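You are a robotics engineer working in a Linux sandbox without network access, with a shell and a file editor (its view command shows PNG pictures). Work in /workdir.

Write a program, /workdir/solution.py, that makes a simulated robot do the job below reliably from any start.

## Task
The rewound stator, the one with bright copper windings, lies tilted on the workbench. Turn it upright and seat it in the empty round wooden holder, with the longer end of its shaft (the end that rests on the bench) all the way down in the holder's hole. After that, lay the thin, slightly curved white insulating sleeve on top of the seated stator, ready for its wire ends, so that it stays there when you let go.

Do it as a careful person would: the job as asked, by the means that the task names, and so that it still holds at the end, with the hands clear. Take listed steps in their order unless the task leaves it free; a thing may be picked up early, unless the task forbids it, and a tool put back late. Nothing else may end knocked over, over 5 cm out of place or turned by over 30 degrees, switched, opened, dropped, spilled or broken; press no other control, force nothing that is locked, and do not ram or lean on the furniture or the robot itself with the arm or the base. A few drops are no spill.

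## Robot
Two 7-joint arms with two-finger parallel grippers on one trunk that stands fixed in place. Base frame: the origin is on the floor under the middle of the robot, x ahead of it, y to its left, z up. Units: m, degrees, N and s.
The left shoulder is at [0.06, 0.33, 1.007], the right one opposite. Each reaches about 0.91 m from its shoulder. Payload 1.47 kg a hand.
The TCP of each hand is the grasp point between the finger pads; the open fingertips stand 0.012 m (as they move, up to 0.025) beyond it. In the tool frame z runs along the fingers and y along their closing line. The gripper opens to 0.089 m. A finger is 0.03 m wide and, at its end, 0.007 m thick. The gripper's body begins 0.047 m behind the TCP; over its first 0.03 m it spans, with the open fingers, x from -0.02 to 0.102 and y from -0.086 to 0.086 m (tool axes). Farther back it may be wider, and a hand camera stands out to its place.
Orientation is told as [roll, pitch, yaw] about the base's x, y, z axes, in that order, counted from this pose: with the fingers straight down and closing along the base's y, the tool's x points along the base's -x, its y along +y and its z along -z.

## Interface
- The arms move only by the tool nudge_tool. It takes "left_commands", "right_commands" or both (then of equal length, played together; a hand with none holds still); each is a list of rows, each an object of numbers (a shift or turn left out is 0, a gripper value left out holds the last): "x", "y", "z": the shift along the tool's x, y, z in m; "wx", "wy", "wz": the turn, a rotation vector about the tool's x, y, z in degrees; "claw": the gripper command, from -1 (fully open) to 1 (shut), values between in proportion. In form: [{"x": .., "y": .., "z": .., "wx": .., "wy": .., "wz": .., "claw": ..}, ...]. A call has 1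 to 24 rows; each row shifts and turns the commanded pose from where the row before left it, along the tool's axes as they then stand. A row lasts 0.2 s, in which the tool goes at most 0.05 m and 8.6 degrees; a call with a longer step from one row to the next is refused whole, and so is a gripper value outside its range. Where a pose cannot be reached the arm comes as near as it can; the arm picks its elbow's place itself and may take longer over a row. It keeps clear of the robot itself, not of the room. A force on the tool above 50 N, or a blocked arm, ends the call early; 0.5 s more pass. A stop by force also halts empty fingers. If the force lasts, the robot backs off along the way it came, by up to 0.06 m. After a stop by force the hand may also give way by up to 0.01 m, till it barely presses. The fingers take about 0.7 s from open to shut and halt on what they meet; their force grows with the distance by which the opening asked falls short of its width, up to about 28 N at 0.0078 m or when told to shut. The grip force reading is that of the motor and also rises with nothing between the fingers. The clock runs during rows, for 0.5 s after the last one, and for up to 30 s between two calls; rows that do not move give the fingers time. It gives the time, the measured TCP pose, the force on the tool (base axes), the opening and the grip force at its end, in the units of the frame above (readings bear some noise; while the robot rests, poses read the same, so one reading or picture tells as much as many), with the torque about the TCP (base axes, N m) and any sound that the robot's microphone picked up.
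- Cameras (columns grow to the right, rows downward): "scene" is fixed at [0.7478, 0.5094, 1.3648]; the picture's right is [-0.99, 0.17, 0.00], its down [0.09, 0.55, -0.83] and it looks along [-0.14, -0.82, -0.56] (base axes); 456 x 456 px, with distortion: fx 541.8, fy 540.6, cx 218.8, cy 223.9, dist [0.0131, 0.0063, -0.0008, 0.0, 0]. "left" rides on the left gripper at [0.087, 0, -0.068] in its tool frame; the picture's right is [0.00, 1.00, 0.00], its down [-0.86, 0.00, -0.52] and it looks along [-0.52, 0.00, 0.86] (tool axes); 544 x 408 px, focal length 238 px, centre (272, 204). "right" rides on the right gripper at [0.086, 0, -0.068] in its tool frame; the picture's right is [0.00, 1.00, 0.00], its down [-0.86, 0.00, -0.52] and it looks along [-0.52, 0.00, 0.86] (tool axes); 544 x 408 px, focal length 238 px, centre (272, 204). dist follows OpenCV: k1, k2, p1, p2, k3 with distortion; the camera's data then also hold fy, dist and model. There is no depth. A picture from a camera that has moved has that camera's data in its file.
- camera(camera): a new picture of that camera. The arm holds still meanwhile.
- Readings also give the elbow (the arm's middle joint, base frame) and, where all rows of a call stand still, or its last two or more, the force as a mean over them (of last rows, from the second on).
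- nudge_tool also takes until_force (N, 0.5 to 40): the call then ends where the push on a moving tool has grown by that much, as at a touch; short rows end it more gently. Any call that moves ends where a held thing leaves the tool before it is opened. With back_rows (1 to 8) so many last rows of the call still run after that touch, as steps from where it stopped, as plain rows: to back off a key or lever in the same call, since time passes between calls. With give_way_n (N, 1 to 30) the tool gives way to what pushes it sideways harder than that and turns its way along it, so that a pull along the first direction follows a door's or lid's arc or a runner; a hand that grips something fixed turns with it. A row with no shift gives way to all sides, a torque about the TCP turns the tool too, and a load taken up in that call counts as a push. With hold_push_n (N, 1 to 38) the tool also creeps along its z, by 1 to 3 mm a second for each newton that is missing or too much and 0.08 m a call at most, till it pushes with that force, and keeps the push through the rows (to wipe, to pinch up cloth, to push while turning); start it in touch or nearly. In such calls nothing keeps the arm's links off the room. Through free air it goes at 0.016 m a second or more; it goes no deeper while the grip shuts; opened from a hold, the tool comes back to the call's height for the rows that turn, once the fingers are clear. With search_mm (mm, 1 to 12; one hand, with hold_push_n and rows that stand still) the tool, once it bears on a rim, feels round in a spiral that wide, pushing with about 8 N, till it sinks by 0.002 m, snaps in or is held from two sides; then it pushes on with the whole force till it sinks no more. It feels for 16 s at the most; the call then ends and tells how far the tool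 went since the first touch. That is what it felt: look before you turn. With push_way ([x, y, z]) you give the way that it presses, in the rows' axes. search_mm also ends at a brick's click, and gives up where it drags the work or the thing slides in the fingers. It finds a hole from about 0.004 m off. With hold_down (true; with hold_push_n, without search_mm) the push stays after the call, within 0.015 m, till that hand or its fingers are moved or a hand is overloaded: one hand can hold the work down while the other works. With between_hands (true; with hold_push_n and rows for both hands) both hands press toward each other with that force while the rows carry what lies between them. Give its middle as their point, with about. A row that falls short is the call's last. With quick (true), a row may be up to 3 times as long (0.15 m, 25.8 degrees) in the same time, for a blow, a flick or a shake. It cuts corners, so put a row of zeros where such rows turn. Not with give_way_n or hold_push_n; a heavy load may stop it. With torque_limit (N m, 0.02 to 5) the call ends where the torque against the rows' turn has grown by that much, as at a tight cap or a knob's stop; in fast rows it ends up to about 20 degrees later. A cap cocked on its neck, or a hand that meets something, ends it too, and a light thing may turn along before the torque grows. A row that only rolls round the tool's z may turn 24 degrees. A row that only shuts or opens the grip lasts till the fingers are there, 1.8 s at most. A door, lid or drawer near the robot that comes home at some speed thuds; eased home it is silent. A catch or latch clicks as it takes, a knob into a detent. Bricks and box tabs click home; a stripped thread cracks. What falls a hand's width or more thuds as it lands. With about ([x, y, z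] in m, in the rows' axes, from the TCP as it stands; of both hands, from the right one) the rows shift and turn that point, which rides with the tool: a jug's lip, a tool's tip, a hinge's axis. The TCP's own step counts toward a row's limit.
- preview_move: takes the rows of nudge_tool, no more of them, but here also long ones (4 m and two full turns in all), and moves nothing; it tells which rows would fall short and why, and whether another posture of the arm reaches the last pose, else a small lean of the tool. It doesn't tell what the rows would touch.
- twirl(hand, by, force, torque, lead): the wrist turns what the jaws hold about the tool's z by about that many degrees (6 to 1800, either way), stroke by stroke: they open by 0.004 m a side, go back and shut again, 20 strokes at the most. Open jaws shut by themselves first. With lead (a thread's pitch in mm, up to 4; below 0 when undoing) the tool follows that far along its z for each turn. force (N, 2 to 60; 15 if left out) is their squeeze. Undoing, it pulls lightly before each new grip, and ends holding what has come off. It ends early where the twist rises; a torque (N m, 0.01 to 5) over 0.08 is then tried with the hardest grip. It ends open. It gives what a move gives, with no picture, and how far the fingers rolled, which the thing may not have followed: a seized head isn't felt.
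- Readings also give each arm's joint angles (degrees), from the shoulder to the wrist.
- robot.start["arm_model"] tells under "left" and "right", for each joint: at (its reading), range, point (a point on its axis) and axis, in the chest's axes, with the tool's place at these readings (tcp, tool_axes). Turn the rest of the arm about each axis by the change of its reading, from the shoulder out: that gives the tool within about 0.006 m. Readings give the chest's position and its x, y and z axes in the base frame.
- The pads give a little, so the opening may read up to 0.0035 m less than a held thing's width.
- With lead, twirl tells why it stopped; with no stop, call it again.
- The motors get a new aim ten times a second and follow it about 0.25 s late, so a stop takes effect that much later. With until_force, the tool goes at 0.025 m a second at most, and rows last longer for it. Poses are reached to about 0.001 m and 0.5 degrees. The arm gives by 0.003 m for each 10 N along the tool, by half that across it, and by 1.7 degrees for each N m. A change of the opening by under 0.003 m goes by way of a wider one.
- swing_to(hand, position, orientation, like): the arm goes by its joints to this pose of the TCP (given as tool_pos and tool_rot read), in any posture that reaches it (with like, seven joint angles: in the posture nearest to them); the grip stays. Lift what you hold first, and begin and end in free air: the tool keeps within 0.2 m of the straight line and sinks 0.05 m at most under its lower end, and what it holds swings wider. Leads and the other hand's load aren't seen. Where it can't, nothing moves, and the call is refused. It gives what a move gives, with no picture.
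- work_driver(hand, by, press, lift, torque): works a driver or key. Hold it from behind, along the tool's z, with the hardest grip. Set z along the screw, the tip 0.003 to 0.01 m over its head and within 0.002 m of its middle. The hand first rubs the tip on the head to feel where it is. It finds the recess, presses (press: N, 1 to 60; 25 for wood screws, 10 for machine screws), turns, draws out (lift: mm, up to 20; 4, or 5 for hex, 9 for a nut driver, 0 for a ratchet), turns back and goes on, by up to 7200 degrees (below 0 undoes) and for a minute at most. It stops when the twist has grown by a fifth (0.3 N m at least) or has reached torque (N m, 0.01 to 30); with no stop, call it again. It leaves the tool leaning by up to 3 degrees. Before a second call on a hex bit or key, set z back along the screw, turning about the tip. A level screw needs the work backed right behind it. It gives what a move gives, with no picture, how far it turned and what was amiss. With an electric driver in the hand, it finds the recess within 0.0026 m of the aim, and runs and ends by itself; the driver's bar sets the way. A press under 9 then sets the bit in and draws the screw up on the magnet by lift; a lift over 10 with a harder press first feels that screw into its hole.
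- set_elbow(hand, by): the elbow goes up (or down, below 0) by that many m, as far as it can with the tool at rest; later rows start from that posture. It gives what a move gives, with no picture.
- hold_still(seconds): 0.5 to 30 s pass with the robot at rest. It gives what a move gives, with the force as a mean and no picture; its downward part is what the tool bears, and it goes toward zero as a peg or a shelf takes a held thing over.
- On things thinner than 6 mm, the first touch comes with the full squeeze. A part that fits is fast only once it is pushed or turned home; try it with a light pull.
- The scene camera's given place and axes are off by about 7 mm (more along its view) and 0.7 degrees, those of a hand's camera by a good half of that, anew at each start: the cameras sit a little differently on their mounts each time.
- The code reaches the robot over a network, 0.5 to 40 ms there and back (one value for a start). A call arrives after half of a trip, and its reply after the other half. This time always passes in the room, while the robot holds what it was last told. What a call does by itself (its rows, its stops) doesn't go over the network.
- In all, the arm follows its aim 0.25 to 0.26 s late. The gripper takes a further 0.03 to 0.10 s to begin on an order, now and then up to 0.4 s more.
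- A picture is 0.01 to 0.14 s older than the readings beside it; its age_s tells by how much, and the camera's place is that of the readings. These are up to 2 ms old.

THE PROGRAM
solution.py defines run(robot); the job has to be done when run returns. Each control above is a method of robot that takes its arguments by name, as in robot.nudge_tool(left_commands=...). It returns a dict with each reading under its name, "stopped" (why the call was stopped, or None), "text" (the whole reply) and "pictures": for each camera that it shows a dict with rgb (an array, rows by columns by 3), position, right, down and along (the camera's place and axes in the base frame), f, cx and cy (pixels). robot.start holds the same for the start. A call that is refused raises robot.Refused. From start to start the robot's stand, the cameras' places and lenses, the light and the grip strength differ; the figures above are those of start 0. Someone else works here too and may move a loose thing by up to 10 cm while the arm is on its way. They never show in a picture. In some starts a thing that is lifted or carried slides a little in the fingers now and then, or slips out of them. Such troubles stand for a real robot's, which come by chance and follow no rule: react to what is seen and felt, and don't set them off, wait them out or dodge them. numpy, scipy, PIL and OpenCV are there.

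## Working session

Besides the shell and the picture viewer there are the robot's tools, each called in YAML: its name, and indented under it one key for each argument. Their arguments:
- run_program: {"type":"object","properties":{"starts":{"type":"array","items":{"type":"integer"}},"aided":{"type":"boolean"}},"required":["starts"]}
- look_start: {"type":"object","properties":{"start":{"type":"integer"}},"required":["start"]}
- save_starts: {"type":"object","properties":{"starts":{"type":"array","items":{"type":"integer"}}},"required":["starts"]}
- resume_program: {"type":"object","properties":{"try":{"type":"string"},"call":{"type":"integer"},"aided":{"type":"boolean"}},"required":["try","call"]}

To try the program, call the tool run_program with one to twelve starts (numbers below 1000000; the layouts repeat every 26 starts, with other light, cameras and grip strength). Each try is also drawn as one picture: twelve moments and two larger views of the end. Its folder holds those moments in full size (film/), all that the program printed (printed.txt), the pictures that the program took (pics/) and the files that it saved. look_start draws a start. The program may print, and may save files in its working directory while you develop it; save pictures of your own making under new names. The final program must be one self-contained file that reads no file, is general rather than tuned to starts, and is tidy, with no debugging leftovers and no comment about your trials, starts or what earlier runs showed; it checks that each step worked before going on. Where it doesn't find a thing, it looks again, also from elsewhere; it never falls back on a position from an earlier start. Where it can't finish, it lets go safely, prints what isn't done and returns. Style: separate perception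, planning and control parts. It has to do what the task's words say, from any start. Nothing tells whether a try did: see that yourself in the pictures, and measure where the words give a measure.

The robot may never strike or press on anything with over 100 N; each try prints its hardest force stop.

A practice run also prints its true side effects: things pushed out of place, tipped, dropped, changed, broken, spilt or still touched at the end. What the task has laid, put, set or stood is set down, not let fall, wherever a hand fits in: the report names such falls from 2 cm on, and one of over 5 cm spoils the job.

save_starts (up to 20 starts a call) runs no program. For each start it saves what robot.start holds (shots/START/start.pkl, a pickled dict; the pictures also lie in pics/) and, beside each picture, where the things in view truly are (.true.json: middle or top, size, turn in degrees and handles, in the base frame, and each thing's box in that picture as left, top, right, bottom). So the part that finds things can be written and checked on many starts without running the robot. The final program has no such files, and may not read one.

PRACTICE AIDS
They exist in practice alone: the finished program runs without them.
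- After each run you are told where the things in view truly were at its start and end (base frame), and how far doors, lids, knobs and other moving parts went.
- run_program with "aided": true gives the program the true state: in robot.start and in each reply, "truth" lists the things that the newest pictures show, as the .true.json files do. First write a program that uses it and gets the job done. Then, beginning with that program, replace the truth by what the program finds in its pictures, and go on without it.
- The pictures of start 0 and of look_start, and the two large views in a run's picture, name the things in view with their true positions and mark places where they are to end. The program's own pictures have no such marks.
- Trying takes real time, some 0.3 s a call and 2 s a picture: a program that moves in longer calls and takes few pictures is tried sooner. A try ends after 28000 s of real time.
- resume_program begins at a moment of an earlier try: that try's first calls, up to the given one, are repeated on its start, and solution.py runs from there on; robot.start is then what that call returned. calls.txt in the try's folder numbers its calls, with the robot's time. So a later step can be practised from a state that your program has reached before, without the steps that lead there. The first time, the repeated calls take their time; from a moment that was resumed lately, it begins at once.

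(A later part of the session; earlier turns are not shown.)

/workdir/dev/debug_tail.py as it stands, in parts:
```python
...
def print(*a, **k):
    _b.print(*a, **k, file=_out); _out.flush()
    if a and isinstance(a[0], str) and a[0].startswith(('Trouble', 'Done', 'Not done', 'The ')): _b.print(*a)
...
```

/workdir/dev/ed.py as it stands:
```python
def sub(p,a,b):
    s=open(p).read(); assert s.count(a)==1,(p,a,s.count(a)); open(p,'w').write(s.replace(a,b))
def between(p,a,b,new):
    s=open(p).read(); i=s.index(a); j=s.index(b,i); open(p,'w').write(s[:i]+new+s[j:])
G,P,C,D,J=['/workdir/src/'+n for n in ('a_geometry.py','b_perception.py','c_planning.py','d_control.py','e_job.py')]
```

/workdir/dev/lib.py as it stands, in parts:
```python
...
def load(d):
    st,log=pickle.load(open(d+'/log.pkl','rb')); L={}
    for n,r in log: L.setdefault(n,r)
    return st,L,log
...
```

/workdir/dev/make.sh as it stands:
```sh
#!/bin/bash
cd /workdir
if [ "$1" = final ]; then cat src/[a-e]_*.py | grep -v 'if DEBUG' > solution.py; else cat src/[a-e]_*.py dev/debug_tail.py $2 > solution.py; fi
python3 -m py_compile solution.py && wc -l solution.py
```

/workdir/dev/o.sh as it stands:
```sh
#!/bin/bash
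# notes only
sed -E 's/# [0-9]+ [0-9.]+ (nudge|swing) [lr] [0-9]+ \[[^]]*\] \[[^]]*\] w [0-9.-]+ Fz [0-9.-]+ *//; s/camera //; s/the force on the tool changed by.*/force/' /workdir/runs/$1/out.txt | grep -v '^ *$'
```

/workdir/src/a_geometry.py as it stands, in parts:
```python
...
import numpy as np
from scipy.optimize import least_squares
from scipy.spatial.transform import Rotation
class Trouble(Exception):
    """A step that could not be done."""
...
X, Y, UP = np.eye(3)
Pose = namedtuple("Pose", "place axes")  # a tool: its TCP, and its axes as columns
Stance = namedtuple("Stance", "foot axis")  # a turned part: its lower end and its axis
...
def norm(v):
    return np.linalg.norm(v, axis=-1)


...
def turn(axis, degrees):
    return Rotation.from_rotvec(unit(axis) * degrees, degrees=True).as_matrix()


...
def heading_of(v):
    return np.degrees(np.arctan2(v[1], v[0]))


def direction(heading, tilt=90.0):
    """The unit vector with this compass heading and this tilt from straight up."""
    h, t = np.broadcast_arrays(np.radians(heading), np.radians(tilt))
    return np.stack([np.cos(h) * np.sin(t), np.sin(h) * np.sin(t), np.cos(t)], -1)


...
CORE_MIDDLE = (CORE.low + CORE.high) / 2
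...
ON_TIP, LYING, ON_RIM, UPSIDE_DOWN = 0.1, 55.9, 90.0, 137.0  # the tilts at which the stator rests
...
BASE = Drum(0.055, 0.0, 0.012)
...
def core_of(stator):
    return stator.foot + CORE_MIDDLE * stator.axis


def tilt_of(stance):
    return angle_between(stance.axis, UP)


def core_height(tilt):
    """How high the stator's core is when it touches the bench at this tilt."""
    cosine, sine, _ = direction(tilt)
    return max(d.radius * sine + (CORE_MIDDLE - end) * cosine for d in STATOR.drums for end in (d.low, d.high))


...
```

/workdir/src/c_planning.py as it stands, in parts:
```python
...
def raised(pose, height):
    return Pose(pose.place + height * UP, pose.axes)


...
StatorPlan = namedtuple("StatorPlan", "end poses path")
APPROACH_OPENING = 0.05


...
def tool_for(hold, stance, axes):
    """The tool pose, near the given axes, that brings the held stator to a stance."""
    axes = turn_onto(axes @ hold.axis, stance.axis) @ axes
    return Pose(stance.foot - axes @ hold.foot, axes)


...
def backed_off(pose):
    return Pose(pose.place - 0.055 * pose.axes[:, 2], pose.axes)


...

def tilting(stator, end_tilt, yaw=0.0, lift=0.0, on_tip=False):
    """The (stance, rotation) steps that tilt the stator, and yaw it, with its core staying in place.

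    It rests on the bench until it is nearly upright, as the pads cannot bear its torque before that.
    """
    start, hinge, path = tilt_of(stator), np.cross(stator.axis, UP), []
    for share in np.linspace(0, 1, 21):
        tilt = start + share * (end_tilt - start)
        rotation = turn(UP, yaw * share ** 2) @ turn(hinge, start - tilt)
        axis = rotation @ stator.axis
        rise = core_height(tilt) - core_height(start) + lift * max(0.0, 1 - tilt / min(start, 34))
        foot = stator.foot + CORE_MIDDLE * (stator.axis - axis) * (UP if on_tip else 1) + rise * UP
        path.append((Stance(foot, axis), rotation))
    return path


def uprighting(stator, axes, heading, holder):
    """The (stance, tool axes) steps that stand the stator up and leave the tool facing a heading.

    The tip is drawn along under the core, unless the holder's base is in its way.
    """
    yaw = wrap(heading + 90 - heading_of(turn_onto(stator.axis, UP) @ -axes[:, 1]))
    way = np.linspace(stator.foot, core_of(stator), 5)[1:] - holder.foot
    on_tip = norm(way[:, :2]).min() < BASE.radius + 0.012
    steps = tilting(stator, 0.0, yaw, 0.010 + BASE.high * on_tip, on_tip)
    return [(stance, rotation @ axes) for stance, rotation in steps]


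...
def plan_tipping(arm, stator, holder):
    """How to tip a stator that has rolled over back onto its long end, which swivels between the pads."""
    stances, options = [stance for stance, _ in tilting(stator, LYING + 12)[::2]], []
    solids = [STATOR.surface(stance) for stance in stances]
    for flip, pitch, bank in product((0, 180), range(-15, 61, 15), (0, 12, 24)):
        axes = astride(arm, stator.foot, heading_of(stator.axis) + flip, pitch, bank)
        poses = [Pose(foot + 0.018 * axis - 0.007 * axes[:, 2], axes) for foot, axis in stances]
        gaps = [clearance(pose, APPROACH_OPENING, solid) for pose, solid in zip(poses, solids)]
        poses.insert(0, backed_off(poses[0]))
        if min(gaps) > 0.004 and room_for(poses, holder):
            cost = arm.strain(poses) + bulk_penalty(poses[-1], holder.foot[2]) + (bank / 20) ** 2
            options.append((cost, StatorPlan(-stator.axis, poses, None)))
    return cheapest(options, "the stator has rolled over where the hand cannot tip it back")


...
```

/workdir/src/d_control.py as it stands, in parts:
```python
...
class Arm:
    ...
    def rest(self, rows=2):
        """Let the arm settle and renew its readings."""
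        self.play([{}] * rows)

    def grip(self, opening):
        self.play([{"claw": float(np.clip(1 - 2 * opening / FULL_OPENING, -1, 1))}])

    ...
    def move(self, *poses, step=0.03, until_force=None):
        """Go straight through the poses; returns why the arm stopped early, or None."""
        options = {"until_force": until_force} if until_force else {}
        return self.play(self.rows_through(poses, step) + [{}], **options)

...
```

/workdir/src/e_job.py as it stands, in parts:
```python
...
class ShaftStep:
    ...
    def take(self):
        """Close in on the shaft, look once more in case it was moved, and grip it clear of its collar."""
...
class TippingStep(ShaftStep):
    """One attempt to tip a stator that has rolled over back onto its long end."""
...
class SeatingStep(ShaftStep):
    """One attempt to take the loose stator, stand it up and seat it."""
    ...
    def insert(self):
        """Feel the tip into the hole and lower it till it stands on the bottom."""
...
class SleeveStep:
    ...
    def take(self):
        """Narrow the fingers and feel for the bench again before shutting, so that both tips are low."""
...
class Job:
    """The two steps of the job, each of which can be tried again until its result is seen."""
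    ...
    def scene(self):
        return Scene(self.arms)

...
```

run_program:
  starts: [0,1]
  aided: true

```text
start 0: the program ran to its end; ended at 273 s after 123 calls; force stops 0; side effects: none; picture: runs/020_start0/film.png
truly, at the start (base frame, m): rewound stator middle [0.768, -0.284, 0.799], turned 98.0 degrees; right stator holder hole top [0.775, -0.16, 0.766], turned -90.0 degrees; curved glass sleeve middle [0.739, -0.051, 0.762]; slot paper middle [0.762, 0.101, 0.76], turned -2.0 degrees; paper press lever middle [0.806, 0.1, 0.813], turned to -0.0 degrees (shut 0.0, open 31.0); slot paper middle [0.791, 0.008, 0.76], turned -122.0 degrees; taped mixer shell middle [0.78, 0.251, 0.805], turned -90.0 degrees; slot paper middle [0.822, 0.044, 0.76], turned -102.0 degrees; slot paper press middle [0.841, 0.107, 0.793], turned -90.0 degrees; slot paper middle [0.826, 0.039, 0.761], turned -102.0 degrees; red wire stripper middle [0.809, 0.17, 0.765], turned -142.0 degrees; wooden stator holder middle [0.775, -0.16, 0.785], turned -90.0 degrees; red wire stripper handle middle [0.83, 0.159, 0.764], turned to 0.0 degrees (shut 10.0, open -14.0)
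truly, at the end (base frame, m): rewound stator middle [0.774, -0.16, 0.827], turned 111.0 degrees; right stator holder hole top [0.775, -0.16, 0.766], turned -90.0 degrees; curved glass sleeve middle [0.774, -0.183, 0.855]; right stator wire end middle [0.743, -0.144, 0.859]; green screwdriver middle [0.789, -0.428, 0.768], turned 43.0 degrees; combination pliers middle [0.788, -0.475, 0.768], turned -98.0 degrees
truly, parts that move: paper press lever turns from 0 (shut) to 31 (open) degrees: -0 at the start, -0 to -0 on the way, -0 at the end; red wire stripper handle turns from 10 (shut) to -14 (open) degrees: 0 at the start, 0 to 0 on the way, 0 at the end; cream motor shaft turns from 0 (shut) to 360 (open) degrees: -0 at the start, -0 to -0 on the way, -0 at the end; grey motor shaft turns from 0 (shut) to 360 (open) degrees: 0.1 at the start, 0.1 to 0.1 on the way, 0.1 at the end; fan stand spindle turns from 0 (shut) to 360 (open) degrees: -0 at the start, -0 to -0 on the way, -0 at the end; combination pliers handle turns from -1 (shut) to 28 (open) degrees: -0 at the start, -0 to -0 on the way, -0 at the end; speed switch stem turns from 0 (shut) to 135 (open) degrees: 0 at the start, 0 to 0 on the way, 0 at the end
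Done: the stator is seated and the sleeve lies on top of it.

start 1: the program ran to its end; ended at 273 s after 125 calls; force stops 0; side effects: none; picture: runs/020_start1/film.png
truly, at the start (base frame, m): rewound stator middle [0.768, -0.234, 0.799], turned 98.0 degrees; right stator holder hole top [0.775, -0.11, 0.766], turned -90.0 degrees; curved glass sleeve middle [0.739, -0.001, 0.762]; slot paper middle [0.762, 0.151, 0.76], turned -2.0 degrees; paper press lever middle [0.806, 0.15, 0.813], turned to -0.0 degrees (shut 0.0, open 31.0); slot paper middle [0.791, 0.058, 0.76], turned -122.0 degrees
truly, at the end (base frame, m): rewound stator middle [0.776, -0.11, 0.827], turned 114.0 degrees; right stator holder hole top [0.775, -0.11, 0.766], turned -90.0 degrees; curved glass sleeve middle [0.778, -0.137, 0.855]; taped mixer shell middle [0.78, 0.301, 0.805], turned -90.0 degrees; green screwdriver middle [0.789, -0.378, 0.768], turned 43.0 degrees; combination pliers middle [0.788, -0.425, 0.768], turned -98.0 degrees; combination pliers handle middle [0.801, -0.451, 0.768], turned to -0.0 degrees (shut -1.0, open 28.0)
truly, parts that move: paper press lever turns from 0 (shut) to 31 (open) degrees: -0 at the start, -0 to -0 on the way, -0 at the end; combination pliers handle turns from -1 (shut) to 28 (open) degrees: -0 at the start, -0 to -0 on the way, -0 at the end; red wire stripper handle turns from 10 (shut) to -14 (open) degrees: 0 at the start, 0 to 0 on the way, 0 at the end; grey motor shaft turns from 0 (shut) to 360 (open) degrees: 0.1 at the start, 0.1 to 0.1 on the way, 0.1 at the end; fan stand spindle turns from 0 (shut) to 360 (open) degrees: -0 at the start, -0 to -0 on the way, -0 at the end; speed switch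 stem turns from 0 (shut) to 135 (open) degrees: 0 at the start, 0 to 0 on the way, 0 at the end
Done: the stator is seated and the sleeve lies on top of it.
```

```bash
cd /workdir; dev/o.sh 020_start0 | cut -c1-260; sed -n 20,50p runs/020_start0/out.txt | cut -c1-150
```

```text
# 5 left 
# 8 left 
# 13 right 
# 16 right 
# 19 right fits [(0, 38), (0, 40), (56, 64), (90, 44), (137, 48), (21, 35), (57, 60), (57, 59)] 
# 22 right 
# 26 right 
# 30 right fits [(0, 37), (0, 36), (56, 70), (90, 46), (137, 49), (22, 35), (56, 65), (63, 56)] stator [768.2, -283.0, 800.1] 7.8344 55.9 TRUE [0.768, -0.284, 0.799] yaw 98.0 tilt 56 err [0.2 1.  1.1]
holder 0.67 holderfit 0.72 
# 34 right 
# 38 right holder 0.8 holderfit 0.72 holder [774.7, -159.3, 759.7] level 0.7616
# 44 left holderfit 0.69 offset [-0.9, 1.4, 0.0]
# 47 right still 0.69 1.1 
# 54 left holderfit 0.68 watch [774.7, -159.3, 759.7] [-0.0, 0.0, 0.0]
held 0.53 0.41 hold [-114.0, -0.0, 39.9] [965.8, 0.0, -259.3] tip [-0.6, -123.2, 10.2] axis [52.2, 18.3, 998.5]
# 57 left holderfit 0.65 watch [774.7, -159.3, 759.7] [-0.0, 0.5, 0.0]
held 0.54 0.4 hold [-118.9, -0.0, 41.1] [964.9, -0.0, -262.7] tip [-0.3, -0.5, 64.4] axis [-2.7, -4.0, 1000.0]
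# 60 left holderfit 0.6 watch [774.7, -159.3, 759.7] [-0.1, 0.5, 0.0]
held 0.54 0.39 hold [-118.8, 0.0, 41.5] [963.8, 0.0, -266.5] tip [0.9, 0.3, 55.5] axis [-6.6, -5.0, 1000.0]
# 63 left holderfit 0.61 watch [774.6, -158.4, 759.7] [0.0, 0.0, 0.0]
held 0.56 0.42 hold [-118.8, 0.0, 41.5] [963.3, -0.0, -268.5] tip [0.2, -0.4, 56.4] axis [-4.6, 3.2, 1000.0]
stopped in row 15 (right hand): force
bottom True 0.0008
# 75 right 
# 78 right seated 0.45 0.48 stands [0.0, 0.1, 0.0]
# 83 left under 0.61 0.9 gap -0.8 [0.51, 0.51, 0.39, 0.39, 0.35] sleeve 0.62 
# 89 right 
# 93 right sleeve 0.73 
# 97 right sleeve 0.88 sleeve [736.7, -50.3, 763.5] seen [0.1, -0.2, 0.0] pitch 12 open 0.022 bank 4.0
stopped in row 10 (right hand): force
stopped in row 4 (right hand): force
pinch [-0.4, -0.5, 1.1] 0.0033
lay at -75.9694 [12.0, -7.0] [2, 0, 0, 0, 0, 0, 1, 54, 48, 8, 0, 5, 4, 28, 0, 0, 0, 0]
# 106 right seated 0.41 0.46 before laying [-1.2, -1.1, 0.0]
stopped in row 11 (right hand): force
laid [0.8, -0.5, 5.0] 0.0033
# 115 right 
# 118 right seated 0.43 0.48 stands [-0.1, -1.4, 0.0]
sleeve 0.84 sleeve on top [-0.7, -25.2, -0.8]
Done: the stator is seated and the sleeve lies on top of it.
# 26 camera right # 27 65.7 nudge r 2 [660, -290, 950] [9, 15, -6, 138, -2, -33, 3] w 0.0886 Fz -0.8 
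# 28 67.5 swing r 0 [727, -285, 952] [8, 20, -4, 107, 3, 19, -2] w 0.0886 Fz 0.1 
# 29 69.5 nudge r 3 [736, -285, 922] [6, 25, -3, 106, 4, 17, -3] w 0.0886 Fz 0.2 
# 30 camera right fits [(0, 37), (0, 36), (56, 70), (90, 46), (137, 49), (22, 35), (56, 65), (63, 56)] stator [768.2, -283.0, 800.1] 7.8344 55.9 TRUE 
holder 0.67 holderfit 0.72 # 31 94.6 nudge r 3 [727, -285, 951] [7, 21, -3, 107, 4, 20, -3] w 0.0886 Fz -0.9 
# 32 96.4 swing r 0 [659, -187, 952] [13, 16, 1, 135, 1, -31, -1] w 0.0886 Fz 1.1 
# 33 97.7 nudge r 2 [664, -186, 938] [12, 19, 1, 134, 0, -33, 0] w 0.0886 Fz 0.5 
# 34 camera right # 35 98.7 nudge r 2 [660, -187, 952] [12, 16, 1, 135, 0, -31, 0] w 0.0886 Fz -0.2 
# 36 100.5 swing r 0 [726, -170, 951] [16, 23, -2, 103, 1, 21, -1] w 0.0886 Fz 0.6 
# 37 102.2 nudge r 2 [734, -169, 926] [14, 27, -1, 102, 2, 18, -2] w 0.0886 Fz 0.3 
# 38 camera right holder 0.8 holderfit 0.72 holder [774.7, -159.3, 759.7] level 0.7616
# 39 116.0 nudge r 2 [726, -170, 948] [14, 24, -1, 103, 2, 20, -2] w 0.0886 Fz -0.1 
# 40 117.8 swing r 0 [520, -360, 1100] [6, -29, -9, 136, -4, 37, -1] w 0.0886 Fz -0.2 
# 41 118.7 nudge r 2 [520, -361, 1100] [6, -28, -9, 136, -4, 38, -1] w 0.0886 Fz -0.3 
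# 42 121.9 swing l 0 [671, -34, 950] [16, 28, 20, 103, 50, 2, 41] w 0.0889 Fz 0.0 
# 43 123.2 nudge l 2 [675, -36, 937] [16, 30, 21, 102, 50, 1, 41] w 0.0889 Fz 0.8 
# 44 camera left holderfit 0.69 offset [-0.9, 1.4, 0.0]
# 45 125.6 swing r 0 [781, -280, 949] [5, 41, -2, 66, 3, 57, -6] w 0.0886 Fz 0.7 
# 46 128.7 nudge r 3 [797, -279, 892] [5, 48, -2, 65, 3, 52, -6] w 0.0886 Fz 0.9 
# 47 camera right still 0.69 1.1 # 48 130.3 nudge r 1 [797, -279, 893] [5, 48, -2, 65, 3, 52, -6] w 0.0501 Fz 0.4 
# 49 133.5 nudge r 13 [815, -277, 838] [5, 56, -2, 59, 3, 49, -6] w 0.0501 Fz -0.6 
# 50 134.4 nudge r 2 [814, -277, 839] [5, 56, -2, 59, 3, 49, -6] w 0.0501 Fz -0.3 
# 51 135.6 nudge r 1 [814, -276, 840] [5, 56, -2, 59, 3, 49, -5] w 0.0117 Fz 0.2 
# 52 140.3 nudge r 21 [772, -284, 891] [-40, 58, 45, 110, -24, -35, -26] w 0.0117 Fz -7.2 
# 53 141.1 nudge r 1 [772, -284, 891] [-40, 58, 45, 110, -24, -35, -26] w 0.0117 Fz -8.1 
# 54 camera left holderfit 0.68 watch [774.7, -159.3, 759.7] [-0.0, 0.0, 0.0]
held 0.53 0.41 hold [-114.0, -0.0, 39.9] [965.8, 0.0, -259.3] tip [-0.6, -123.2, 10.2] axis [52.2, 18.3, 998.5]
# 55 146.3 nudge r 17 [766, -163, 950] [-22, 49, 43, 110, -4, -41, -30] w 0.0117 Fz -7.0 
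# 56 147.0 nudge r 1 [766, -163, 950] [-22, 49, 43, 110, -4, -41, -30] w 0.0117 Fz -7.0 
# 57 camera left holderfit 0.65 watch [774.7, -159.3, 759.7] [-0.0, 0.5, 0.0]
held 0.54 0.4 hold [-118.9, -0.0, 41.1] [964.9, -0.0, -262.7] tip [-0.3, -0.5, 64.4] axis [-2.7, -4.0, 1000.0]
```

```bash
cd /workdir; cat > dev/x_flip.py <<'E'

_real = SeatingStep.run; _tip = TippingStep.run; _state = {'n': 0}
ATTEMPTS = 9
def _flip(self):
    if _state['n'] >= 1: return _real(self)
    _state['n'] += 1
    self.take(); g = self.arm.pose; s = self.stator
    k = (g.place + 0.007 * g.axes[:, 2] - s.foot) @ s.axis
    self.arm.move(*[Pose(f + k * a - 0.007 * g.axes[:, 2], g.axes) for (f, a), _ in tilting(s, 90)[1:]], step=0.006); self.arm.rest(3)
    self.arm.grip(APPROACH_OPENING); self.arm.move(raised(self.arm.pose, 0.06))
    raise Trouble('put on rim on purpose')
def _over(self):
    _state['n'] += 1
    if _state['n'] != 2 or not (self.scene.arms['right'].robot.start['right_tool_pos'][0] * 1e4) % 2 < 5 * UPSIDE: return _tip(self)
    self.take(); g = self.arm.pose
    self.arm.move(*[Pose(f + 0.018 * a - 0.007 * g.axes[:, 2], g.axes) for (f, a), _ in tilting(self.stator, 128)[1:]], step=0.006); self.arm.rest(3)
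    self.arm.grip(APPROACH_OPENING); self.arm.move(backed_off(self.arm.pose))
SeatingStep.run = _flip; TippingStep.run = _over
Job.lay_sleeve = lambda self: None
UPSIDE = 1
E
dev/make.sh x dev/x_flip.py
```

```text
1623 solution.py
```

run_program:
  starts: [2]
  aided: true

```text
start 2: the program ran to its end; ended at 259 s after 123 calls; force stops 0; side effects: none; picture: runs/021_start2/film.png
truly, at the start (base frame, m): rewound stator middle [0.718, -0.234, 0.799], turned 98.0 degrees; right stator holder hole top [0.725, -0.11, 0.766], turned -90.0 degrees; curved glass sleeve middle [0.689, -0.001, 0.762]; paper press lever middle [0.756, 0.15, 0.813], turned to -0.0 degrees (shut 0.0, open 31.0); slot paper middle [0.712, 0.151, 0.76], turned -2.0 degrees; green screwdriver middle [0.739, -0.378, 0.768], turned 43.0 degrees; slot paper middle [0.741, 0.058, 0.76], turned -122.0 degrees; combination pliers middle [0.738, -0.425, 0.768], turned -98.0 degrees; wooden stator holder middle [0.725, -0.11, 0.785], turned -90.0 degrees; slot paper middle [0.772, 0.094, 0.76], turned -102.0 degrees; slot paper middle [0.776, 0.089, 0.761], turned -102.0 degrees; slot paper press middle [0.791, 0.157, 0.793], turned -90.0 degrees; taped mixer shell middle [0.73, 0.301, 0.805], turned -90.0 degrees; combination pliers handle middle [0.751, -0.451, 0.768], turned to -0.0 degrees (shut -1.0, open 28.0); steel screw middle [0.784, -0.026, 0.762], turned 154.0 degrees; small rubber foot middle [0.791, -0.021, 0.764], turned -90.0 degrees
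truly, at the end (base frame, m): rewound stator middle [0.725, -0.111, 0.827], turned 117.0 degrees; right stator holder hole top [0.725, -0.11, 0.766], turned -90.0 degrees; curved glass sleeve middle [0.689, -0.001, 0.762]; taped mixer shell middle [0.73, 0.301, 0.805], turned -90.0 degrees; green screwdriver middle [0.739, -0.378, 0.768], turned 43.0 degrees; combination pliers middle [0.738, -0.425, 0.768], turned -98.0 degrees; combination pliers handle middle [0.751, -0.451, 0.768], turned to -0.0 degrees (shut -1.0, open 28.0); paper press lever middle [0.756, 0.15, 0.813], turned to -0.0 degrees (shut 0.0, open 31.0); red screwdriver middle [0.822, -0.398, 0.773], turned 55.0 degrees; red wire stripper middle [0.759, 0.22, 0.765], turned -142.0 degrees; slot paper middle [0.712, 0.151, 0.76], turned -2.0 degrees
truly, parts that move: paper press lever turns from 0 (shut) to 31 (open) degrees: -0 at the start, -0 to -0 on the way, -0 at the end; combination pliers handle turns from -1 (shut) to 28 (open) degrees: -0 at the start, -0 to -0 on the way, -0 at the end; red wire stripper handle turns from 10 (shut) to -14 (open) degrees: 0 at the start, 0 to 0 on the way, 0 at the end; grey motor shaft turns from 0 (shut) to 360 (open) degrees: 0.1 at the start, 0.1 to 0.1 on the way, 0.1 at the end; fan stand spindle turns from 0 (shut) to 360 (open) degrees: -0 at the start, -0 to -0 on the way, -0 at the end; speed switch stem turns from 0 (shut) to 135 (open) degrees: 0 at the start, 0 to 0 on the way, 0 at the end
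Trouble: put on rim on purpose.
Done: the stator is seated and the sleeve lies on top of it.
```

```bash
cd /workdir; sed -n 30,75p runs/021_start2/out.txt | sed -E 's/\[[-0-9, ]{20,}\] w/w/' | cut -c1-300
```

```text
# 38 camera right holder 0.7 holderfit 0.73 holder [724.7, -110.3, 759.6] level 0.7615
# 39 109.3 nudge r 2 [678, -126, 950] w 0.0891 Fz -0.4 
# 40 110.8 swing r 0 [731, -232, 949] w 0.0891 Fz 0.3 
# 41 113.9 nudge r 3 [748, -229, 893] w 0.0891 Fz 0.2 
# 42 camera right still 0.72 1.3 # 43 115.5 nudge r 1 [748, -229, 893] w 0.0501 Fz 0.1 
# 44 118.6 nudge r 13 [764, -227, 840] w 0.0501 Fz 0.0 
# 45 119.5 nudge r 2 [764, -227, 839] w 0.0501 Fz 0.0 
# 46 120.6 nudge r 1 [764, -227, 840] w 0.0117 Fz 1.0 
# 47 125.4 nudge r 21 [778, -225, 835] w 0.0117 Fz 16.9 
# 48 126.5 nudge r 3 [778, -225, 835] w 0.0117 Fz 16.7 
# 49 128.0 nudge r 1 [778, -225, 835] w 0.0499 Fz -0.5 
# 50 129.5 nudge r 4 [771, -224, 876] w 0.0499 Fz 0.7 
Trouble: put on rim on purpose.
# 51 130.8 nudge r 4 [750, -229, 950] w 0.0499 Fz -0.2 
# 52 133.1 swing r 0 [616, -147, 979] w 0.0499 Fz 0.5 
# 53 134.0 nudge r 2 [616, -145, 980] w 0.0499 Fz 0.6 
# 54 135.2 nudge r 1 [616, -145, 980] w 0.0887 Fz 0.2 
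# 55 camera right # 56 136.9 swing r 0 [685, -124, 967] w 0.0887 Fz -0.4 
# 57 137.8 nudge r 2 [684, -124, 969] w 0.0887 Fz -0.5 
# 58 camera right seated 0.26 0.23 stands None
# 59 142.1 swing r 0 [538, -260, 950] w 0.0887 Fz 0.0 
# 60 144.8 nudge r 3 [552, -256, 902] w 0.0887 Fz 0.5 
# 61 camera right # 62 145.9 nudge r 3 [539, -258, 949] w 0.0887 Fz 0.9 
# 63 148.3 swing r 0 [610, -249, 950] w 0.0887 Fz 0.3 
# 64 149.7 nudge r 2 [614, -248, 935] w 0.0887 Fz -0.7 
# 65 camera right # 66 150.6 nudge r 2 [610, -250, 949] w 0.0887 Fz 0.1 
# 67 152.3 swing r 0 [678, -239, 950] w 0.0887 Fz 0.7 
# 68 154.2 nudge r 2 [685, -240, 922] w 0.0887 Fz 0.5 
# 69 camera right fits [(0, 40), (0, 35), (56, 70), (90, 44), (137, 50), (18, 36), (57, 66), (61, 60)] stator [711.9, -234.4, 799.9] 7.8344 55.9 TRUE [0.712, -0.234, 0.799] yaw 98.0 tilt 56 err [-0.1 -0.4  0.9]
# 70 172.1 nudge r 2 [677, -239, 949] w 0.0887 Fz 0.4 
# 71 173.8 swing r 0 [612, -147, 950] w 0.0887 Fz 0.5 
# 72 175.1 nudge r 2 [616, -147, 937] w 0.0887 Fz -0.3 
# 73 camera right # 74 176.0 nudge r 2 [613, -147, 950] w 0.0887 Fz 0.4 
# 75 177.8 swing r 0 [678, -126, 950] w 0.0887 Fz -0.4 
# 76 179.5 nudge r 2 [685, -124, 925] w 0.0887 Fz 0.3 
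# 77 camera right holder 0.73 holderfit 0.72 holder [724.8, -110.3, 760.2] level 0.7596
# 78 185.4 nudge r 2 [679, -126, 951] w 0.0887 Fz -0.2 
# 79 187.0 swing r 0 [519, -359, 1101] w 0.0887 Fz 1.0 
# 80 188.0 nudge r 2 [521, -361, 1099] w 0.0887 Fz -1.0 
# 81 191.9 swing l 0 [611, 5, 950] w 0.0889 Fz -0.6 
# 82 193.1 nudge l 2 [614, 5, 938] w 0.0889 Fz 0.9 
# 83 camera left holderfit 0.7 offset [1.8, -2.1, 0.0]
# 84 195.2 swing r 0 [725, -232, 950] w 0.0887 Fz 0.6 
# 85 198.3 nudge r 4 [743, -231, 891] w 0.0887 Fz 0.5 
# 86 camera right still 0.7 1.0 # 87 199.9 nudge r 1 [743, -231, 891] w 0.05 Fz -0.4 
# 88 202.8 nudge r 12 [757, -228, 839] w 0.05 Fz -0.7 
```

```bash
cd /workdir; python3 - <<'E'
import sys; sys.path.insert(0,'dev')
from ed import *
sub(J,'''        self.take()
        self.arm.move(*self.plan.poses[2:]''','''        self.take()
        self.arm.grip(LIGHT_GRIP)
        self.arm.move(*self.plan.poses[2:]''')
sub(C,"APPROACH_OPENING = 0.05\n","APPROACH_OPENING, LIGHT_GRIP = 0.05, 0.0085\n")
F='dev/x_flip.py'
sub(F,"    self.arm.move(*[Pose(f + k * a - 0.007 * g.axes[:, 2], g.axes) for (f, a), _ in tilting(s, 90)[1:]]","    self.arm.grip(LIGHT_GRIP); h = np.cross(UP, s.axis)\n    self.arm.move(*[Pose(f + k * a - 0.007 * g.axes[:, 2], turn(h, i) @ g.axes) for i, ((f, a), _) in enumerate(tilting(s, 90))][1:]")
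sub(F,"    self.take(); g = self.arm.pose\n","    self.take(); g = self.arm.pose; self.arm.grip(LIGHT_GRIP)\n")
E
dev/make.sh x dev/x_flip.py
```

```text
1625 solution.py
```

run_program:
  starts: [2]
  aided: true

```text
start 2: the program ran to its end; ended at 452 s after 228 calls; force stops 0; side effects: none; picture: runs/022_start2/film.png
truly, at the start (base frame, m): rewound stator middle [0.718, -0.234, 0.799], turned 98.0 degrees; right stator holder hole top [0.725, -0.11, 0.766], turned -90.0 degrees; curved glass sleeve middle [0.689, -0.001, 0.762]; paper press lever middle [0.756, 0.15, 0.813], turned to -0.0 degrees (shut 0.0, open 31.0); slot paper middle [0.712, 0.151, 0.76], turned -2.0 degrees; green screwdriver middle [0.739, -0.378, 0.768], turned 43.0 degrees; slot paper middle [0.741, 0.058, 0.76], turned -122.0 degrees; combination pliers middle [0.738, -0.425, 0.768], turned -98.0 degrees; wooden stator holder middle [0.725, -0.11, 0.785], turned -90.0 degrees; slot paper middle [0.772, 0.094, 0.76], turned -102.0 degrees; slot paper middle [0.776, 0.089, 0.761], turned -102.0 degrees; slot paper press middle [0.791, 0.157, 0.793], turned -90.0 degrees; taped mixer shell middle [0.73, 0.301, 0.805], turned -90.0 degrees; combination pliers handle middle [0.751, -0.451, 0.768], turned to -0.0 degrees (shut -1.0, open 28.0); steel screw middle [0.784, -0.026, 0.762], turned 154.0 degrees; small rubber foot middle [0.791, -0.021, 0.764], turned -90.0 degrees
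truly, at the end (base frame, m): rewound stator middle [0.725, -0.11, 0.827], turned 131.0 degrees; right stator holder hole top [0.725, -0.11, 0.766], turned -90.0 degrees; curved glass sleeve middle [0.689, -0.001, 0.762]; taped mixer shell middle [0.73, 0.301, 0.805], turned -90.0 degrees; green screwdriver middle [0.739, -0.378, 0.768], turned 43.0 degrees; right stator wire end middle [0.708, -0.098, 0.864]; combination pliers middle [0.738, -0.425, 0.768], turned -98.0 degrees; combination pliers handle middle [0.751, -0.451, 0.768], turned to -0.0 degrees (shut -1.0, open 28.0); paper press lever middle [0.756, 0.15, 0.813], turned to -0.0 degrees (shut 0.0, open 31.0); red screwdriver middle [0.822, -0.398, 0.773], turned 55.0 degrees; red wire stripper middle [0.759, 0.22, 0.765], turned -142.0 degrees; slot paper middle [0.712, 0.151, 0.76], turned -2.0 degrees
truly, parts that move: paper press lever turns from 0 (shut) to 31 (open) degrees: -0 at the start, -0 to -0 on the way, -0 at the end; combination pliers handle turns from -1 (shut) to 28 (open) degrees: -0 at the start, -0 to -0 on the way, -0 at the end; grey motor shaft turns from 0 (shut) to 360 (open) degrees: 0.1 at the start, 0.1 to 0.1 on the way, 0.1 at the end; red wire stripper handle turns from 10 (shut) to -14 (open) degrees: 0 at the start, 0 to 0 on the way, 0 at the end; fan stand spindle turns from 0 (shut) to 360 (open) degrees: -0 at the start, -0 to -0 on the way, -0 at the end; speed switch stem turns from 0 (shut) to 135 (open) degrees: 0 at the start, 0 to 0 on the way, 0 at the end
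Trouble: put on rim on purpose.
Trouble: the stator slipped out of the fingers.
Trouble: the stator slipped out of the fingers.
Done: the stator is seated and the sleeve lies on top of it.
```

```bash
cd /workdir; sed -n 36,200p runs/022_start2/out.txt | sed -E 's/\[[-0-9, ]{20,}\] w/w/' | grep -E 'fits|still|Trouble|stopped|w 0.01|w 0.00|held' | cut -c1-300
```

```text
# 46 120.8 nudge r 1 [764, -227, 839] w 0.0117 Fz 0.3 
# 47 122.1 nudge r 1 [764, -227, 839] w 0.0117 Fz 0.8 
# 48 126.9 nudge r 21 [769, -226, 828] w 0.0117 Fz 8.1 
# 49 128.0 nudge r 3 [769, -225, 828] w 0.0117 Fz 7.2 
Trouble: put on rim on purpose.
# 70 camera right fits [(0, 39), (0, 39), (56, 69), (90, 45), (137, 47), (25, 35), (56, 64), (61, 59)] stator [718.6, -233.6, 799.8] 7.8261 55.9 TRUE [0.718, -0.233, 0.799] yaw 98.0 tilt 56 err [ 0.6 -0.6  0.8]
# 87 camera right still 0.7 1.4 # 88 202.3 nudge r 1 [750, -230, 892] w 0.05 Fz -1.3 
# 91 207.5 nudge r 1 [764, -227, 839] w 0.0115 Fz 0.0 
# 92 211.0 nudge r 21 [736, -229, 886] w 0.0 Fz -1.6 stopped in row 16 (right hand): the held thing left the tool; the comm
Trouble: the stator slipped out of the fingers.
# 116 camera right fits [(0, 40), (0, 37), (56, 68), (90, 45), (137, 45), (23, 34), (57, 63), (57, 63)] stator [734.8, -234.4, 799.8] 13.7727 55.9 TRUE [0.735, -0.235, 0.799] yaw 104.0 tilt 56 err [-0.2  0.6  0.8]
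# 133 camera right still 0.7 0.9 # 134 287.3 nudge r 1 [765, -226, 892] w 0.0503 Fz 0.4 
# 138 293.2 nudge r 1 [779, -224, 839] w 0.0115 Fz 0.3 
# 139 298.0 nudge r 21 [738, -235, 890] w 0.0115 Fz -7.1 
# 140 298.7 nudge r 1 [738, -234, 890] w 0.0115 Fz -7.1 
held 0.59 0.41 hold [-113.3, 0.0, 39.7] [966.0, 0.0, -258.4] tip [15.9, -123.3, 10.0] axis [50.8, 20.1, 998.5]
# 142 302.3 nudge r 17 [729, -224, 950] w 0.0001 Fz 0.2 stopped in row 8 (right hand): the held thing left the tool; the comma
Trouble: the stator slipped out of the fingers.
# 173 camera right fits [(0, 67), (0, 68), (56, 50), (90, 44), (137, 52), (12, 57), (35, 49), (75, 39)] stator [737.6, -233.2, 822.8] -8.5696 0.1 TRUE [0.739, -0.233, 0.821] yaw 116.0 tilt 0 err [-1.4 -0.2  1.8]
# 190 camera right still 0.69 0.3 # 191 391.5 nudge r 1 [681, -246, 900] w 0.0497 Fz 0.5 
# 194 396.5 nudge r 1 [731, -235, 882] w 0.011 Fz 0.7 
# 195 401.2 nudge r 21 [732, -236, 892] w 0.011 Fz -7.3 
# 196 401.9 nudge r 1 [732, -236, 891] w 0.011 Fz -7.4 
held 0.56 0.45 hold [-112.5, 0.0, 44.3] [952.8, -0.0, -303.6] tip [13.1, -122.2, 10.5] axis [11.0, 2.4, 999.9]
# 198 407.2 nudge r 17 [717, -114, 949] w 0.011 Fz -8.3 
# 199 407.9 nudge r 1 [717, -114, 949] w 0.011 Fz -9.1 
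held 0.55 0.43 hold [-115.1, -0.0, 45.4] [951.6, -0.0, -307.4] tip [0.4, 0.5, 65.9] axis [-9.7, -4.2, 999.9]
# 201 411.1 nudge r 3 [718, -114, 940] w 0.011 Fz -6.9 
# 202 411.8 nudge r 1 [718, -114, 940] w 0.011 Fz -7.7 
held 0.53 0.41 hold [-115.3, 0.0, 44.7] [954.8, 0.0, -297.3] tip [0.3, -0.6, 56.1] axis [7.9, 3.9, 1000.0]
# 204 416.7 nudge r 11 [718, -115, 926] w 0.011 Fz -8.1 
# 205 420.5 nudge r 16 [718, -114, 888] w 0.011 Fz -2.6 stopped in row 16 (right hand): the force on the tool changed by as mu
```

```bash
cd /workdir; grep -E '^# (48|49) ' runs/022_start2/out.txt; python3 - <<'E'
import pickle
st,log=pickle.load(open('/workdir/runs/022_start2/log.pkl','rb'))
print(log[47][2]['text'][:600])
E
```

```text
# 48 126.9 nudge r 21 [769, -226, 828] [9, 74, -2, 23, 2, 84, 0] w 0.0117 Fz 8.1 
# 49 128.0 nudge r 3 [769, -225, 828] [9, 74, -2, 23, 2, 84, 0] w 0.0117 Fz 7.2 
time_s: 126.9
left_tool_pos: [0.5204, 0.3602, 1.1]
left_tool_rot: [0.0, 35.0, 179.9]
left_contact_force: [-0.4, 0.0, 0.4]
left_torque: [0.02, 0.01, 0.02]
left_grip_width: 0.0889
left_grip_force: 0.0
left_joint angles: [6.1, -28.5, -9.3, 136.0, -3.8, 37.3, -1.3]
left_elbow: [-0.0338, 0.347, 1.2874]
right_tool_pos: [0.7689, -0.2258, 0.8277]
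right_tool_rot: [0.3, -1.0, -171.7]
right_contact_force: [0.4, -0.7, 8.1]
right_torque: [0.0, 0.1, -0.02]
right_grip_width: 0.0117
right_grip_force: 8.4
right_joint angles: [8.9, 73.6, -2.4, 23.3, 2.0, 84.2, -0.3]
right_elbow: [0.355, -0.2862, 1.0388]
right j
```

```bash
cd /workdir; python3 - <<'E'
import sys; sys.path.insert(0,'dev')
from ed import *
F='dev/x_flip.py'
sub(F,"Pose(f + k * a - 0.007 * g.axes[:, 2], turn(h, i) @ g.axes) for i, ((f, a), _) in enumerate(tilting(s, 90))","Pose(f + k * a - 0.007 * g.axes[:, 2] - 0.0008 * i * X, turn(h, 0.7 * i) @ g.axes) for i, ((f, a), _) in enumerate(tilting(s, 96))")
E
dev/make.sh x dev/x_flip.py
```

```text
1625 solution.py
```

run_program:
  starts: [2]
  aided: true

```text
start 2: the program ran to its end; ended at 277 s after 136 calls; force stops 0; side effects: none; picture: runs/023_start2/film.png
truly, at the start (base frame, m): rewound stator middle [0.718, -0.234, 0.799], turned 98.0 degrees; right stator holder hole top [0.725, -0.11, 0.766], turned -90.0 degrees; curved glass sleeve middle [0.689, -0.001, 0.762]; paper press lever middle [0.756, 0.15, 0.813], turned to -0.0 degrees (shut 0.0, open 31.0); slot paper middle [0.712, 0.151, 0.76], turned -2.0 degrees; green screwdriver middle [0.739, -0.378, 0.768], turned 43.0 degrees; slot paper middle [0.741, 0.058, 0.76], turned -122.0 degrees; combination pliers middle [0.738, -0.425, 0.768], turned -98.0 degrees; wooden stator holder middle [0.725, -0.11, 0.785], turned -90.0 degrees; slot paper middle [0.772, 0.094, 0.76], turned -102.0 degrees; slot paper middle [0.776, 0.089, 0.761], turned -102.0 degrees; slot paper press middle [0.791, 0.157, 0.793], turned -90.0 degrees; taped mixer shell middle [0.73, 0.301, 0.805], turned -90.0 degrees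; combination pliers handle middle [0.751, -0.451, 0.768], turned to -0.0 degrees (shut -1.0, open 28.0); steel screw middle [0.784, -0.026, 0.762], turned 154.0 degrees; small rubber foot middle [0.791, -0.021, 0.764], turned -90.0 degrees
truly, at the end (base frame, m): rewound stator middle [0.725, -0.109, 0.827], turned 110.0 degrees; right stator holder hole top [0.725, -0.11, 0.766], turned -90.0 degrees; curved glass sleeve middle [0.689, -0.001, 0.762]; taped mixer shell middle [0.73, 0.301, 0.805], turned -90.0 degrees; green screwdriver middle [0.739, -0.378, 0.768], turned 43.0 degrees; right stator wire end middle [0.695, -0.093, 0.859]; combination pliers middle [0.738, -0.425, 0.768], turned -98.0 degrees; combination pliers handle middle [0.751, -0.451, 0.768], turned to -0.0 degrees (shut -1.0, open 28.0); paper press lever middle [0.756, 0.15, 0.813], turned to -0.0 degrees (shut 0.0, open 31.0); red screwdriver middle [0.822, -0.398, 0.773], turned 55.0 degrees; red wire stripper middle [0.759, 0.22, 0.765], turned -142.0 degrees; slot paper middle [0.712, 0.151, 0.76], turned -2.0 degrees
truly, parts that move: paper press lever turns from 0 (shut) to 31 (open) degrees: -0 at the start, -0 to -0 on the way, -0 at the end; combination pliers handle turns from -1 (shut) to 28 (open) degrees: -0 at the start, -0 to -0 on the way, -0 at the end; grey motor shaft turns from 0 (shut) to 360 (open) degrees: 0.1 at the start, 0.1 to 0.1 on the way, 0.1 at the end; red wire stripper handle turns from 10 (shut) to -14 (open) degrees: 0 at the start, 0 to 0 on the way, 0 at the end; fan stand spindle turns from 0 (shut) to 360 (open) degrees: -0 at the start, -0 to -0 on the way, -0 at the end; speed switch stem turns from 0 (shut) to 135 (open) degrees: 0 at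 the start, 0 to 0 on the way, 0 at the end
Trouble: put on rim on purpose.
Done: the stator is seated and the sleeve lies on top of it.
```

```bash
cd /workdir; sed -n 36,200p runs/023_start2/out.txt | sed -E 's/\[[-0-9, ]{20,}\] w/w/' | grep -E 'fits|still|Trouble|stopped|w 0.01|w 0.00|held' | cut -c1-300
```

```text
# 47 118.8 nudge r 1 [764, -227, 838] w 0.0116 Fz -0.8 
# 48 120.1 nudge r 1 [764, -227, 838] w 0.0116 Fz 0.0 
# 49 124.8 nudge r 21 [759, -225, 824] w 0.0116 Fz 11.1 
# 50 126.0 nudge r 3 [759, -225, 823] w 0.0116 Fz 10.8 
Trouble: put on rim on purpose.
# 71 camera right fits [(0, 33), (0, 36), (56, 68), (90, 46), (137, 46), (26, 38), (57, 64), (61, 60)] stator [710.8, -232.6, 799.4] 9.0895 55.9 TRUE [0.711, -0.232, 0.799] yaw 97.0 tilt 56 err [-0.2 -0.6  0.4]
# 88 camera right still 0.73 1.5 # 89 202.9 nudge r 1 [740, -229, 893] w 0.0502 Fz 0.1 
# 92 208.1 nudge r 1 [756, -225, 838] w 0.0116 Fz -0.2 
# 93 212.8 nudge r 21 [716, -234, 891] w 0.0116 Fz -7.4 
# 94 213.5 nudge r 1 [716, -234, 891] w 0.0116 Fz -8.6 
held 0.53 0.45 hold [-112.6, -0.0, 40.1] [961.4, 0.0, -275.3] tip [-6.2, -121.6, 11.9] axis [35.9, 14.8, 999.2]
# 96 219.2 nudge r 17 [718, -113, 947] w 0.0116 Fz -7.8 
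# 97 219.9 nudge r 1 [718, -113, 947] w 0.0116 Fz -7.8 
held 0.52 0.38 hold [-113.6, 0.0, 38.9] [962.8, 0.0, -270.4] tip [-1.8, -0.2, 67.4] axis [7.2, 5.7, 1000.0]
# 99 223.2 nudge r 3 [719, -114, 936] w 0.0116 Fz -8.0 
# 100 223.9 nudge r 1 [719, -114, 936] w 0.0116 Fz -6.9 
held 0.54 0.41 hold [-115.8, 0.0, 40.2] [962.0, -0.0, -273.0] tip [1.0, 0.2, 54.5] axis [-3.7, 1.9, 1000.0]
# 102 226.7 nudge r 2 [719, -114, 936] w 0.0116 Fz -7.9 
# 103 227.4 nudge r 1 [719, -114, 936] w 0.0116 Fz -8.4 
held 0.54 0.4 hold [-115.6, -0.0, 39.8] [961.8, -0.0, -273.8] tip [0.7, 0.1, 54.7] axis [-4.4, 1.5, 1000.0]
# 105 231.5 nudge r 10 [718, -115, 931] w 0.0116 Fz -4.1 stopped in row 8 (right hand): the force on the tool changed by as muc
# 106 232.8 nudge r 3 [718, -115, 936] w 0.0116 Fz -7.5 
# 107 233.5 nudge r 1 [718, -115, 936] w 0.0116 Fz -7.1 
held 0.53 0.4 hold [-115.9, -0.0, 40.0] [961.7, 0.0, -274.2] tip [0.1, -0.1, 54.2] axis [-1.5, -5.5, 1000.0]
# 109 236.4 nudge r 2 [718, -113, 939] w 0.0116 Fz -6.8 
# 110 237.1 nudge r 1 [718, -113, 938] w 0.0116 Fz -8.1 
held 0.51 0.41 hold [-113.2, 0.0, 39.3] [961.3, 0.0, -275.6] tip [-0.2, 1.5, 59.1] axis [-2.8, -6.1, 1000.0]
# 112 242.2 nudge r 13 [717, -114, 920] w 0.0116 Fz -7.2 
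# 113 245.7 nudge r 16 [719, -113, 887] w 0.0116 Fz -3.8 stopped in row 15 (right hand): the force on the tool changed by as mu
```

```bash
cd /workdir; python3 - <<'E'
import sys; sys.path.insert(0,'dev')
from ed import *
between(C,'def tilting','def uprighting','''def tilting(stator, end_tilt, rolling, yaw=0.0, lift=0.0):
    """The (stance, rotation) steps that tilt the stator as it rolls, or slides under its resting core.

    It stays on the bench until it is nearly upright, as the pads cannot bear its torque before that.
    """
    start, hinge, forward = tilt_of(stator), np.cross(stator.axis, UP), direction(heading_of(stator.axis))
    shares, path = np.linspace(0, 1, 21), []
    tilts = start + shares * (end_tilt - start)
    heights = np.array([core_height(tilt) for tilt in tilts])
    rolled = rolling * cumulative_trapezoid(heights, np.radians(tilts), initial=0)
    rises = heights - heights[0] + lift * np.maximum(0.0, 1 - tilts / min(start, 34))
    for share, tilt, way, rise in zip(shares, tilts, rolled, rises):
        rotation = turn(UP, yaw * share ** 2) @ turn(hinge, start - tilt)
        core, axis = core_of(stator) + way * forward + rise * UP, rotation @ stator.axis
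        path.append((Stance(core - CORE_MIDDLE * axis, axis), rotation))
    return path


''')
sub(C,'''    on_tip = norm(way[:, :2]).min() < BASE.radius + 0.012
    steps = tilting(stator, 0.0, yaw, 0.010 + BASE.high * on_tip, on_tip)
''','''    hemmed_in = norm(way[:, :2]).min() < BASE.radius + 0.012
    steps = tilting(stator, 0.0, hemmed_in, yaw, 0.010 + BASE.high * hemmed_in)
''')
sub(C,"tilting(stator, LYING + 12)[::2]","tilting(stator, LYING + 12, rolling=True)[::2]")
sub(G,"from scipy.optimize","from scipy.integrate import cumulative_trapezoid\nfrom scipy.optimize")
F='dev/x_flip.py'
between(F,"    self.take(); g = self.arm.pose; s = self.stator","    raise Trouble","""    self.take(); g = self.arm.pose; s = self.stator; self.arm.grip(0.006)
    c = core_of(s); path = []
    for y in np.linspace(0, -100, 15):
        R = turn(UP, y); a = R @ s.axis; s1 = Stance(c - CORE_MIDDLE * a + y * 0.0001 * X, a); R1 = R @ g.axes; path.append((s1, R1))
    for s2, R in tilting(s1, 90, True)[1:]: path.append((s2, R @ R1))
    R2 = path[-1][1]; c = core_of(s2)
    for y in np.linspace(0, 85, 15):
        R = turn(UP, y); a = R @ s2.axis; path.append((Stance(c - CORE_MIDDLE * a, a), R @ R2))
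    ps = [tool_for(self.hold, *p) for p in path]; out = []
    for i, p in enumerate(ps):
        lean = p.axes[:, 2] @ X; need = np.degrees(max(0, np.arcsin(0.2) - np.arcsin(lean)))
        out.append(Pose(p.place, turn(-Y, min(need, 25)) @ p.axes))
    self.arm.move(*out, step=0.008); self.arm.rest(3)
    self.arm.grip(APPROACH_OPENING); self.arm.move(raised(self.arm.pose, 0.06))
""")
sub(F,"tilting(self.stator, 128)","tilting(self.stator, 128, True)")
E
grep -n 'DROP\|camera right' runs/019_start1/out.txt | cut -c1-100 | sed -n 14,30p; dev/make.sh x dev/x_flip.py
```

```text
64:# 75 camera right # 76 130.7 nudge r 2 [660, -247, 949] [12, 16, -4, 137, 0, -33, 1] w 0.0888 Fz 
67:# 79 camera right stator 0.47 fits [(0, 38), (56, 67), (90, 43), (137, 55), (22, 34), (57, 62), (
75:# 88 camera right still 0.51 0.38 0.9 # 89 157.0 nudge r 1 [805, -218, 887] [1, 44, 8, 78, 6, 32,
83:DROP at row -5 tip [-1.2, -123.1, 3.5]
94:# 106 camera right # 107 181.3 swing r 0 [735, -123, 968] [16, 26, 1, 96, -1, 25, 1] w 0.0891 Fz 
96:# 109 camera right seated 0.34 0.27 stands None
99:# 112 camera right # 113 186.6 nudge r 2 [661, -144, 949] [18, 18, -2, 132, -1, -31, 2] w 0.0891 
102:# 116 camera right holder 0.8 holderfit 0.72 # 117 190.7 nudge r 2 [726, -123, 951] [18, 26, 0, 
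105:# 120 camera right # 121 194.3 nudge r 2 [682, -238, 950] [10, 18, -2, 132, -1, -31, 2] w 0.0891
108:# 124 camera right stator 0.51 fits [(0, 36), (56, 68), (90, 43), (137, 49), (23, 35), (56, 63),
116:# 133 camera right still 0.53 0.34 1.5 # 134 221.5 nudge r 1 [800, -222, 885] [1, 43, 8, 79, 7, 
123:DROP at row -3 tip [12.2, -116.7, 10.6]
134:# 150 camera right # 151 246.2 swing r 0 [734, -123, 968] [17, 26, 0, 96, 0, 25, 0] w 0.0888 Fz 
136:# 153 camera right seated 0.26 0.27 stands None
139:# 156 camera right # 157 251.6 nudge r 2 [661, -146, 950] [17, 18, 0, 132, -2, -31, 2] w 0.0888 
142:# 160 camera right holder 0.8 holderfit 0.72 # 161 255.8 nudge r 2 [727, -125, 952] [16, 26, 1, 
145:# 164 camera right # 165 259.4 nudge r 2 [675, -240, 950] [11, 17, -3, 134, -1, -31, 1] w 0.0888
1637 solution.py
```

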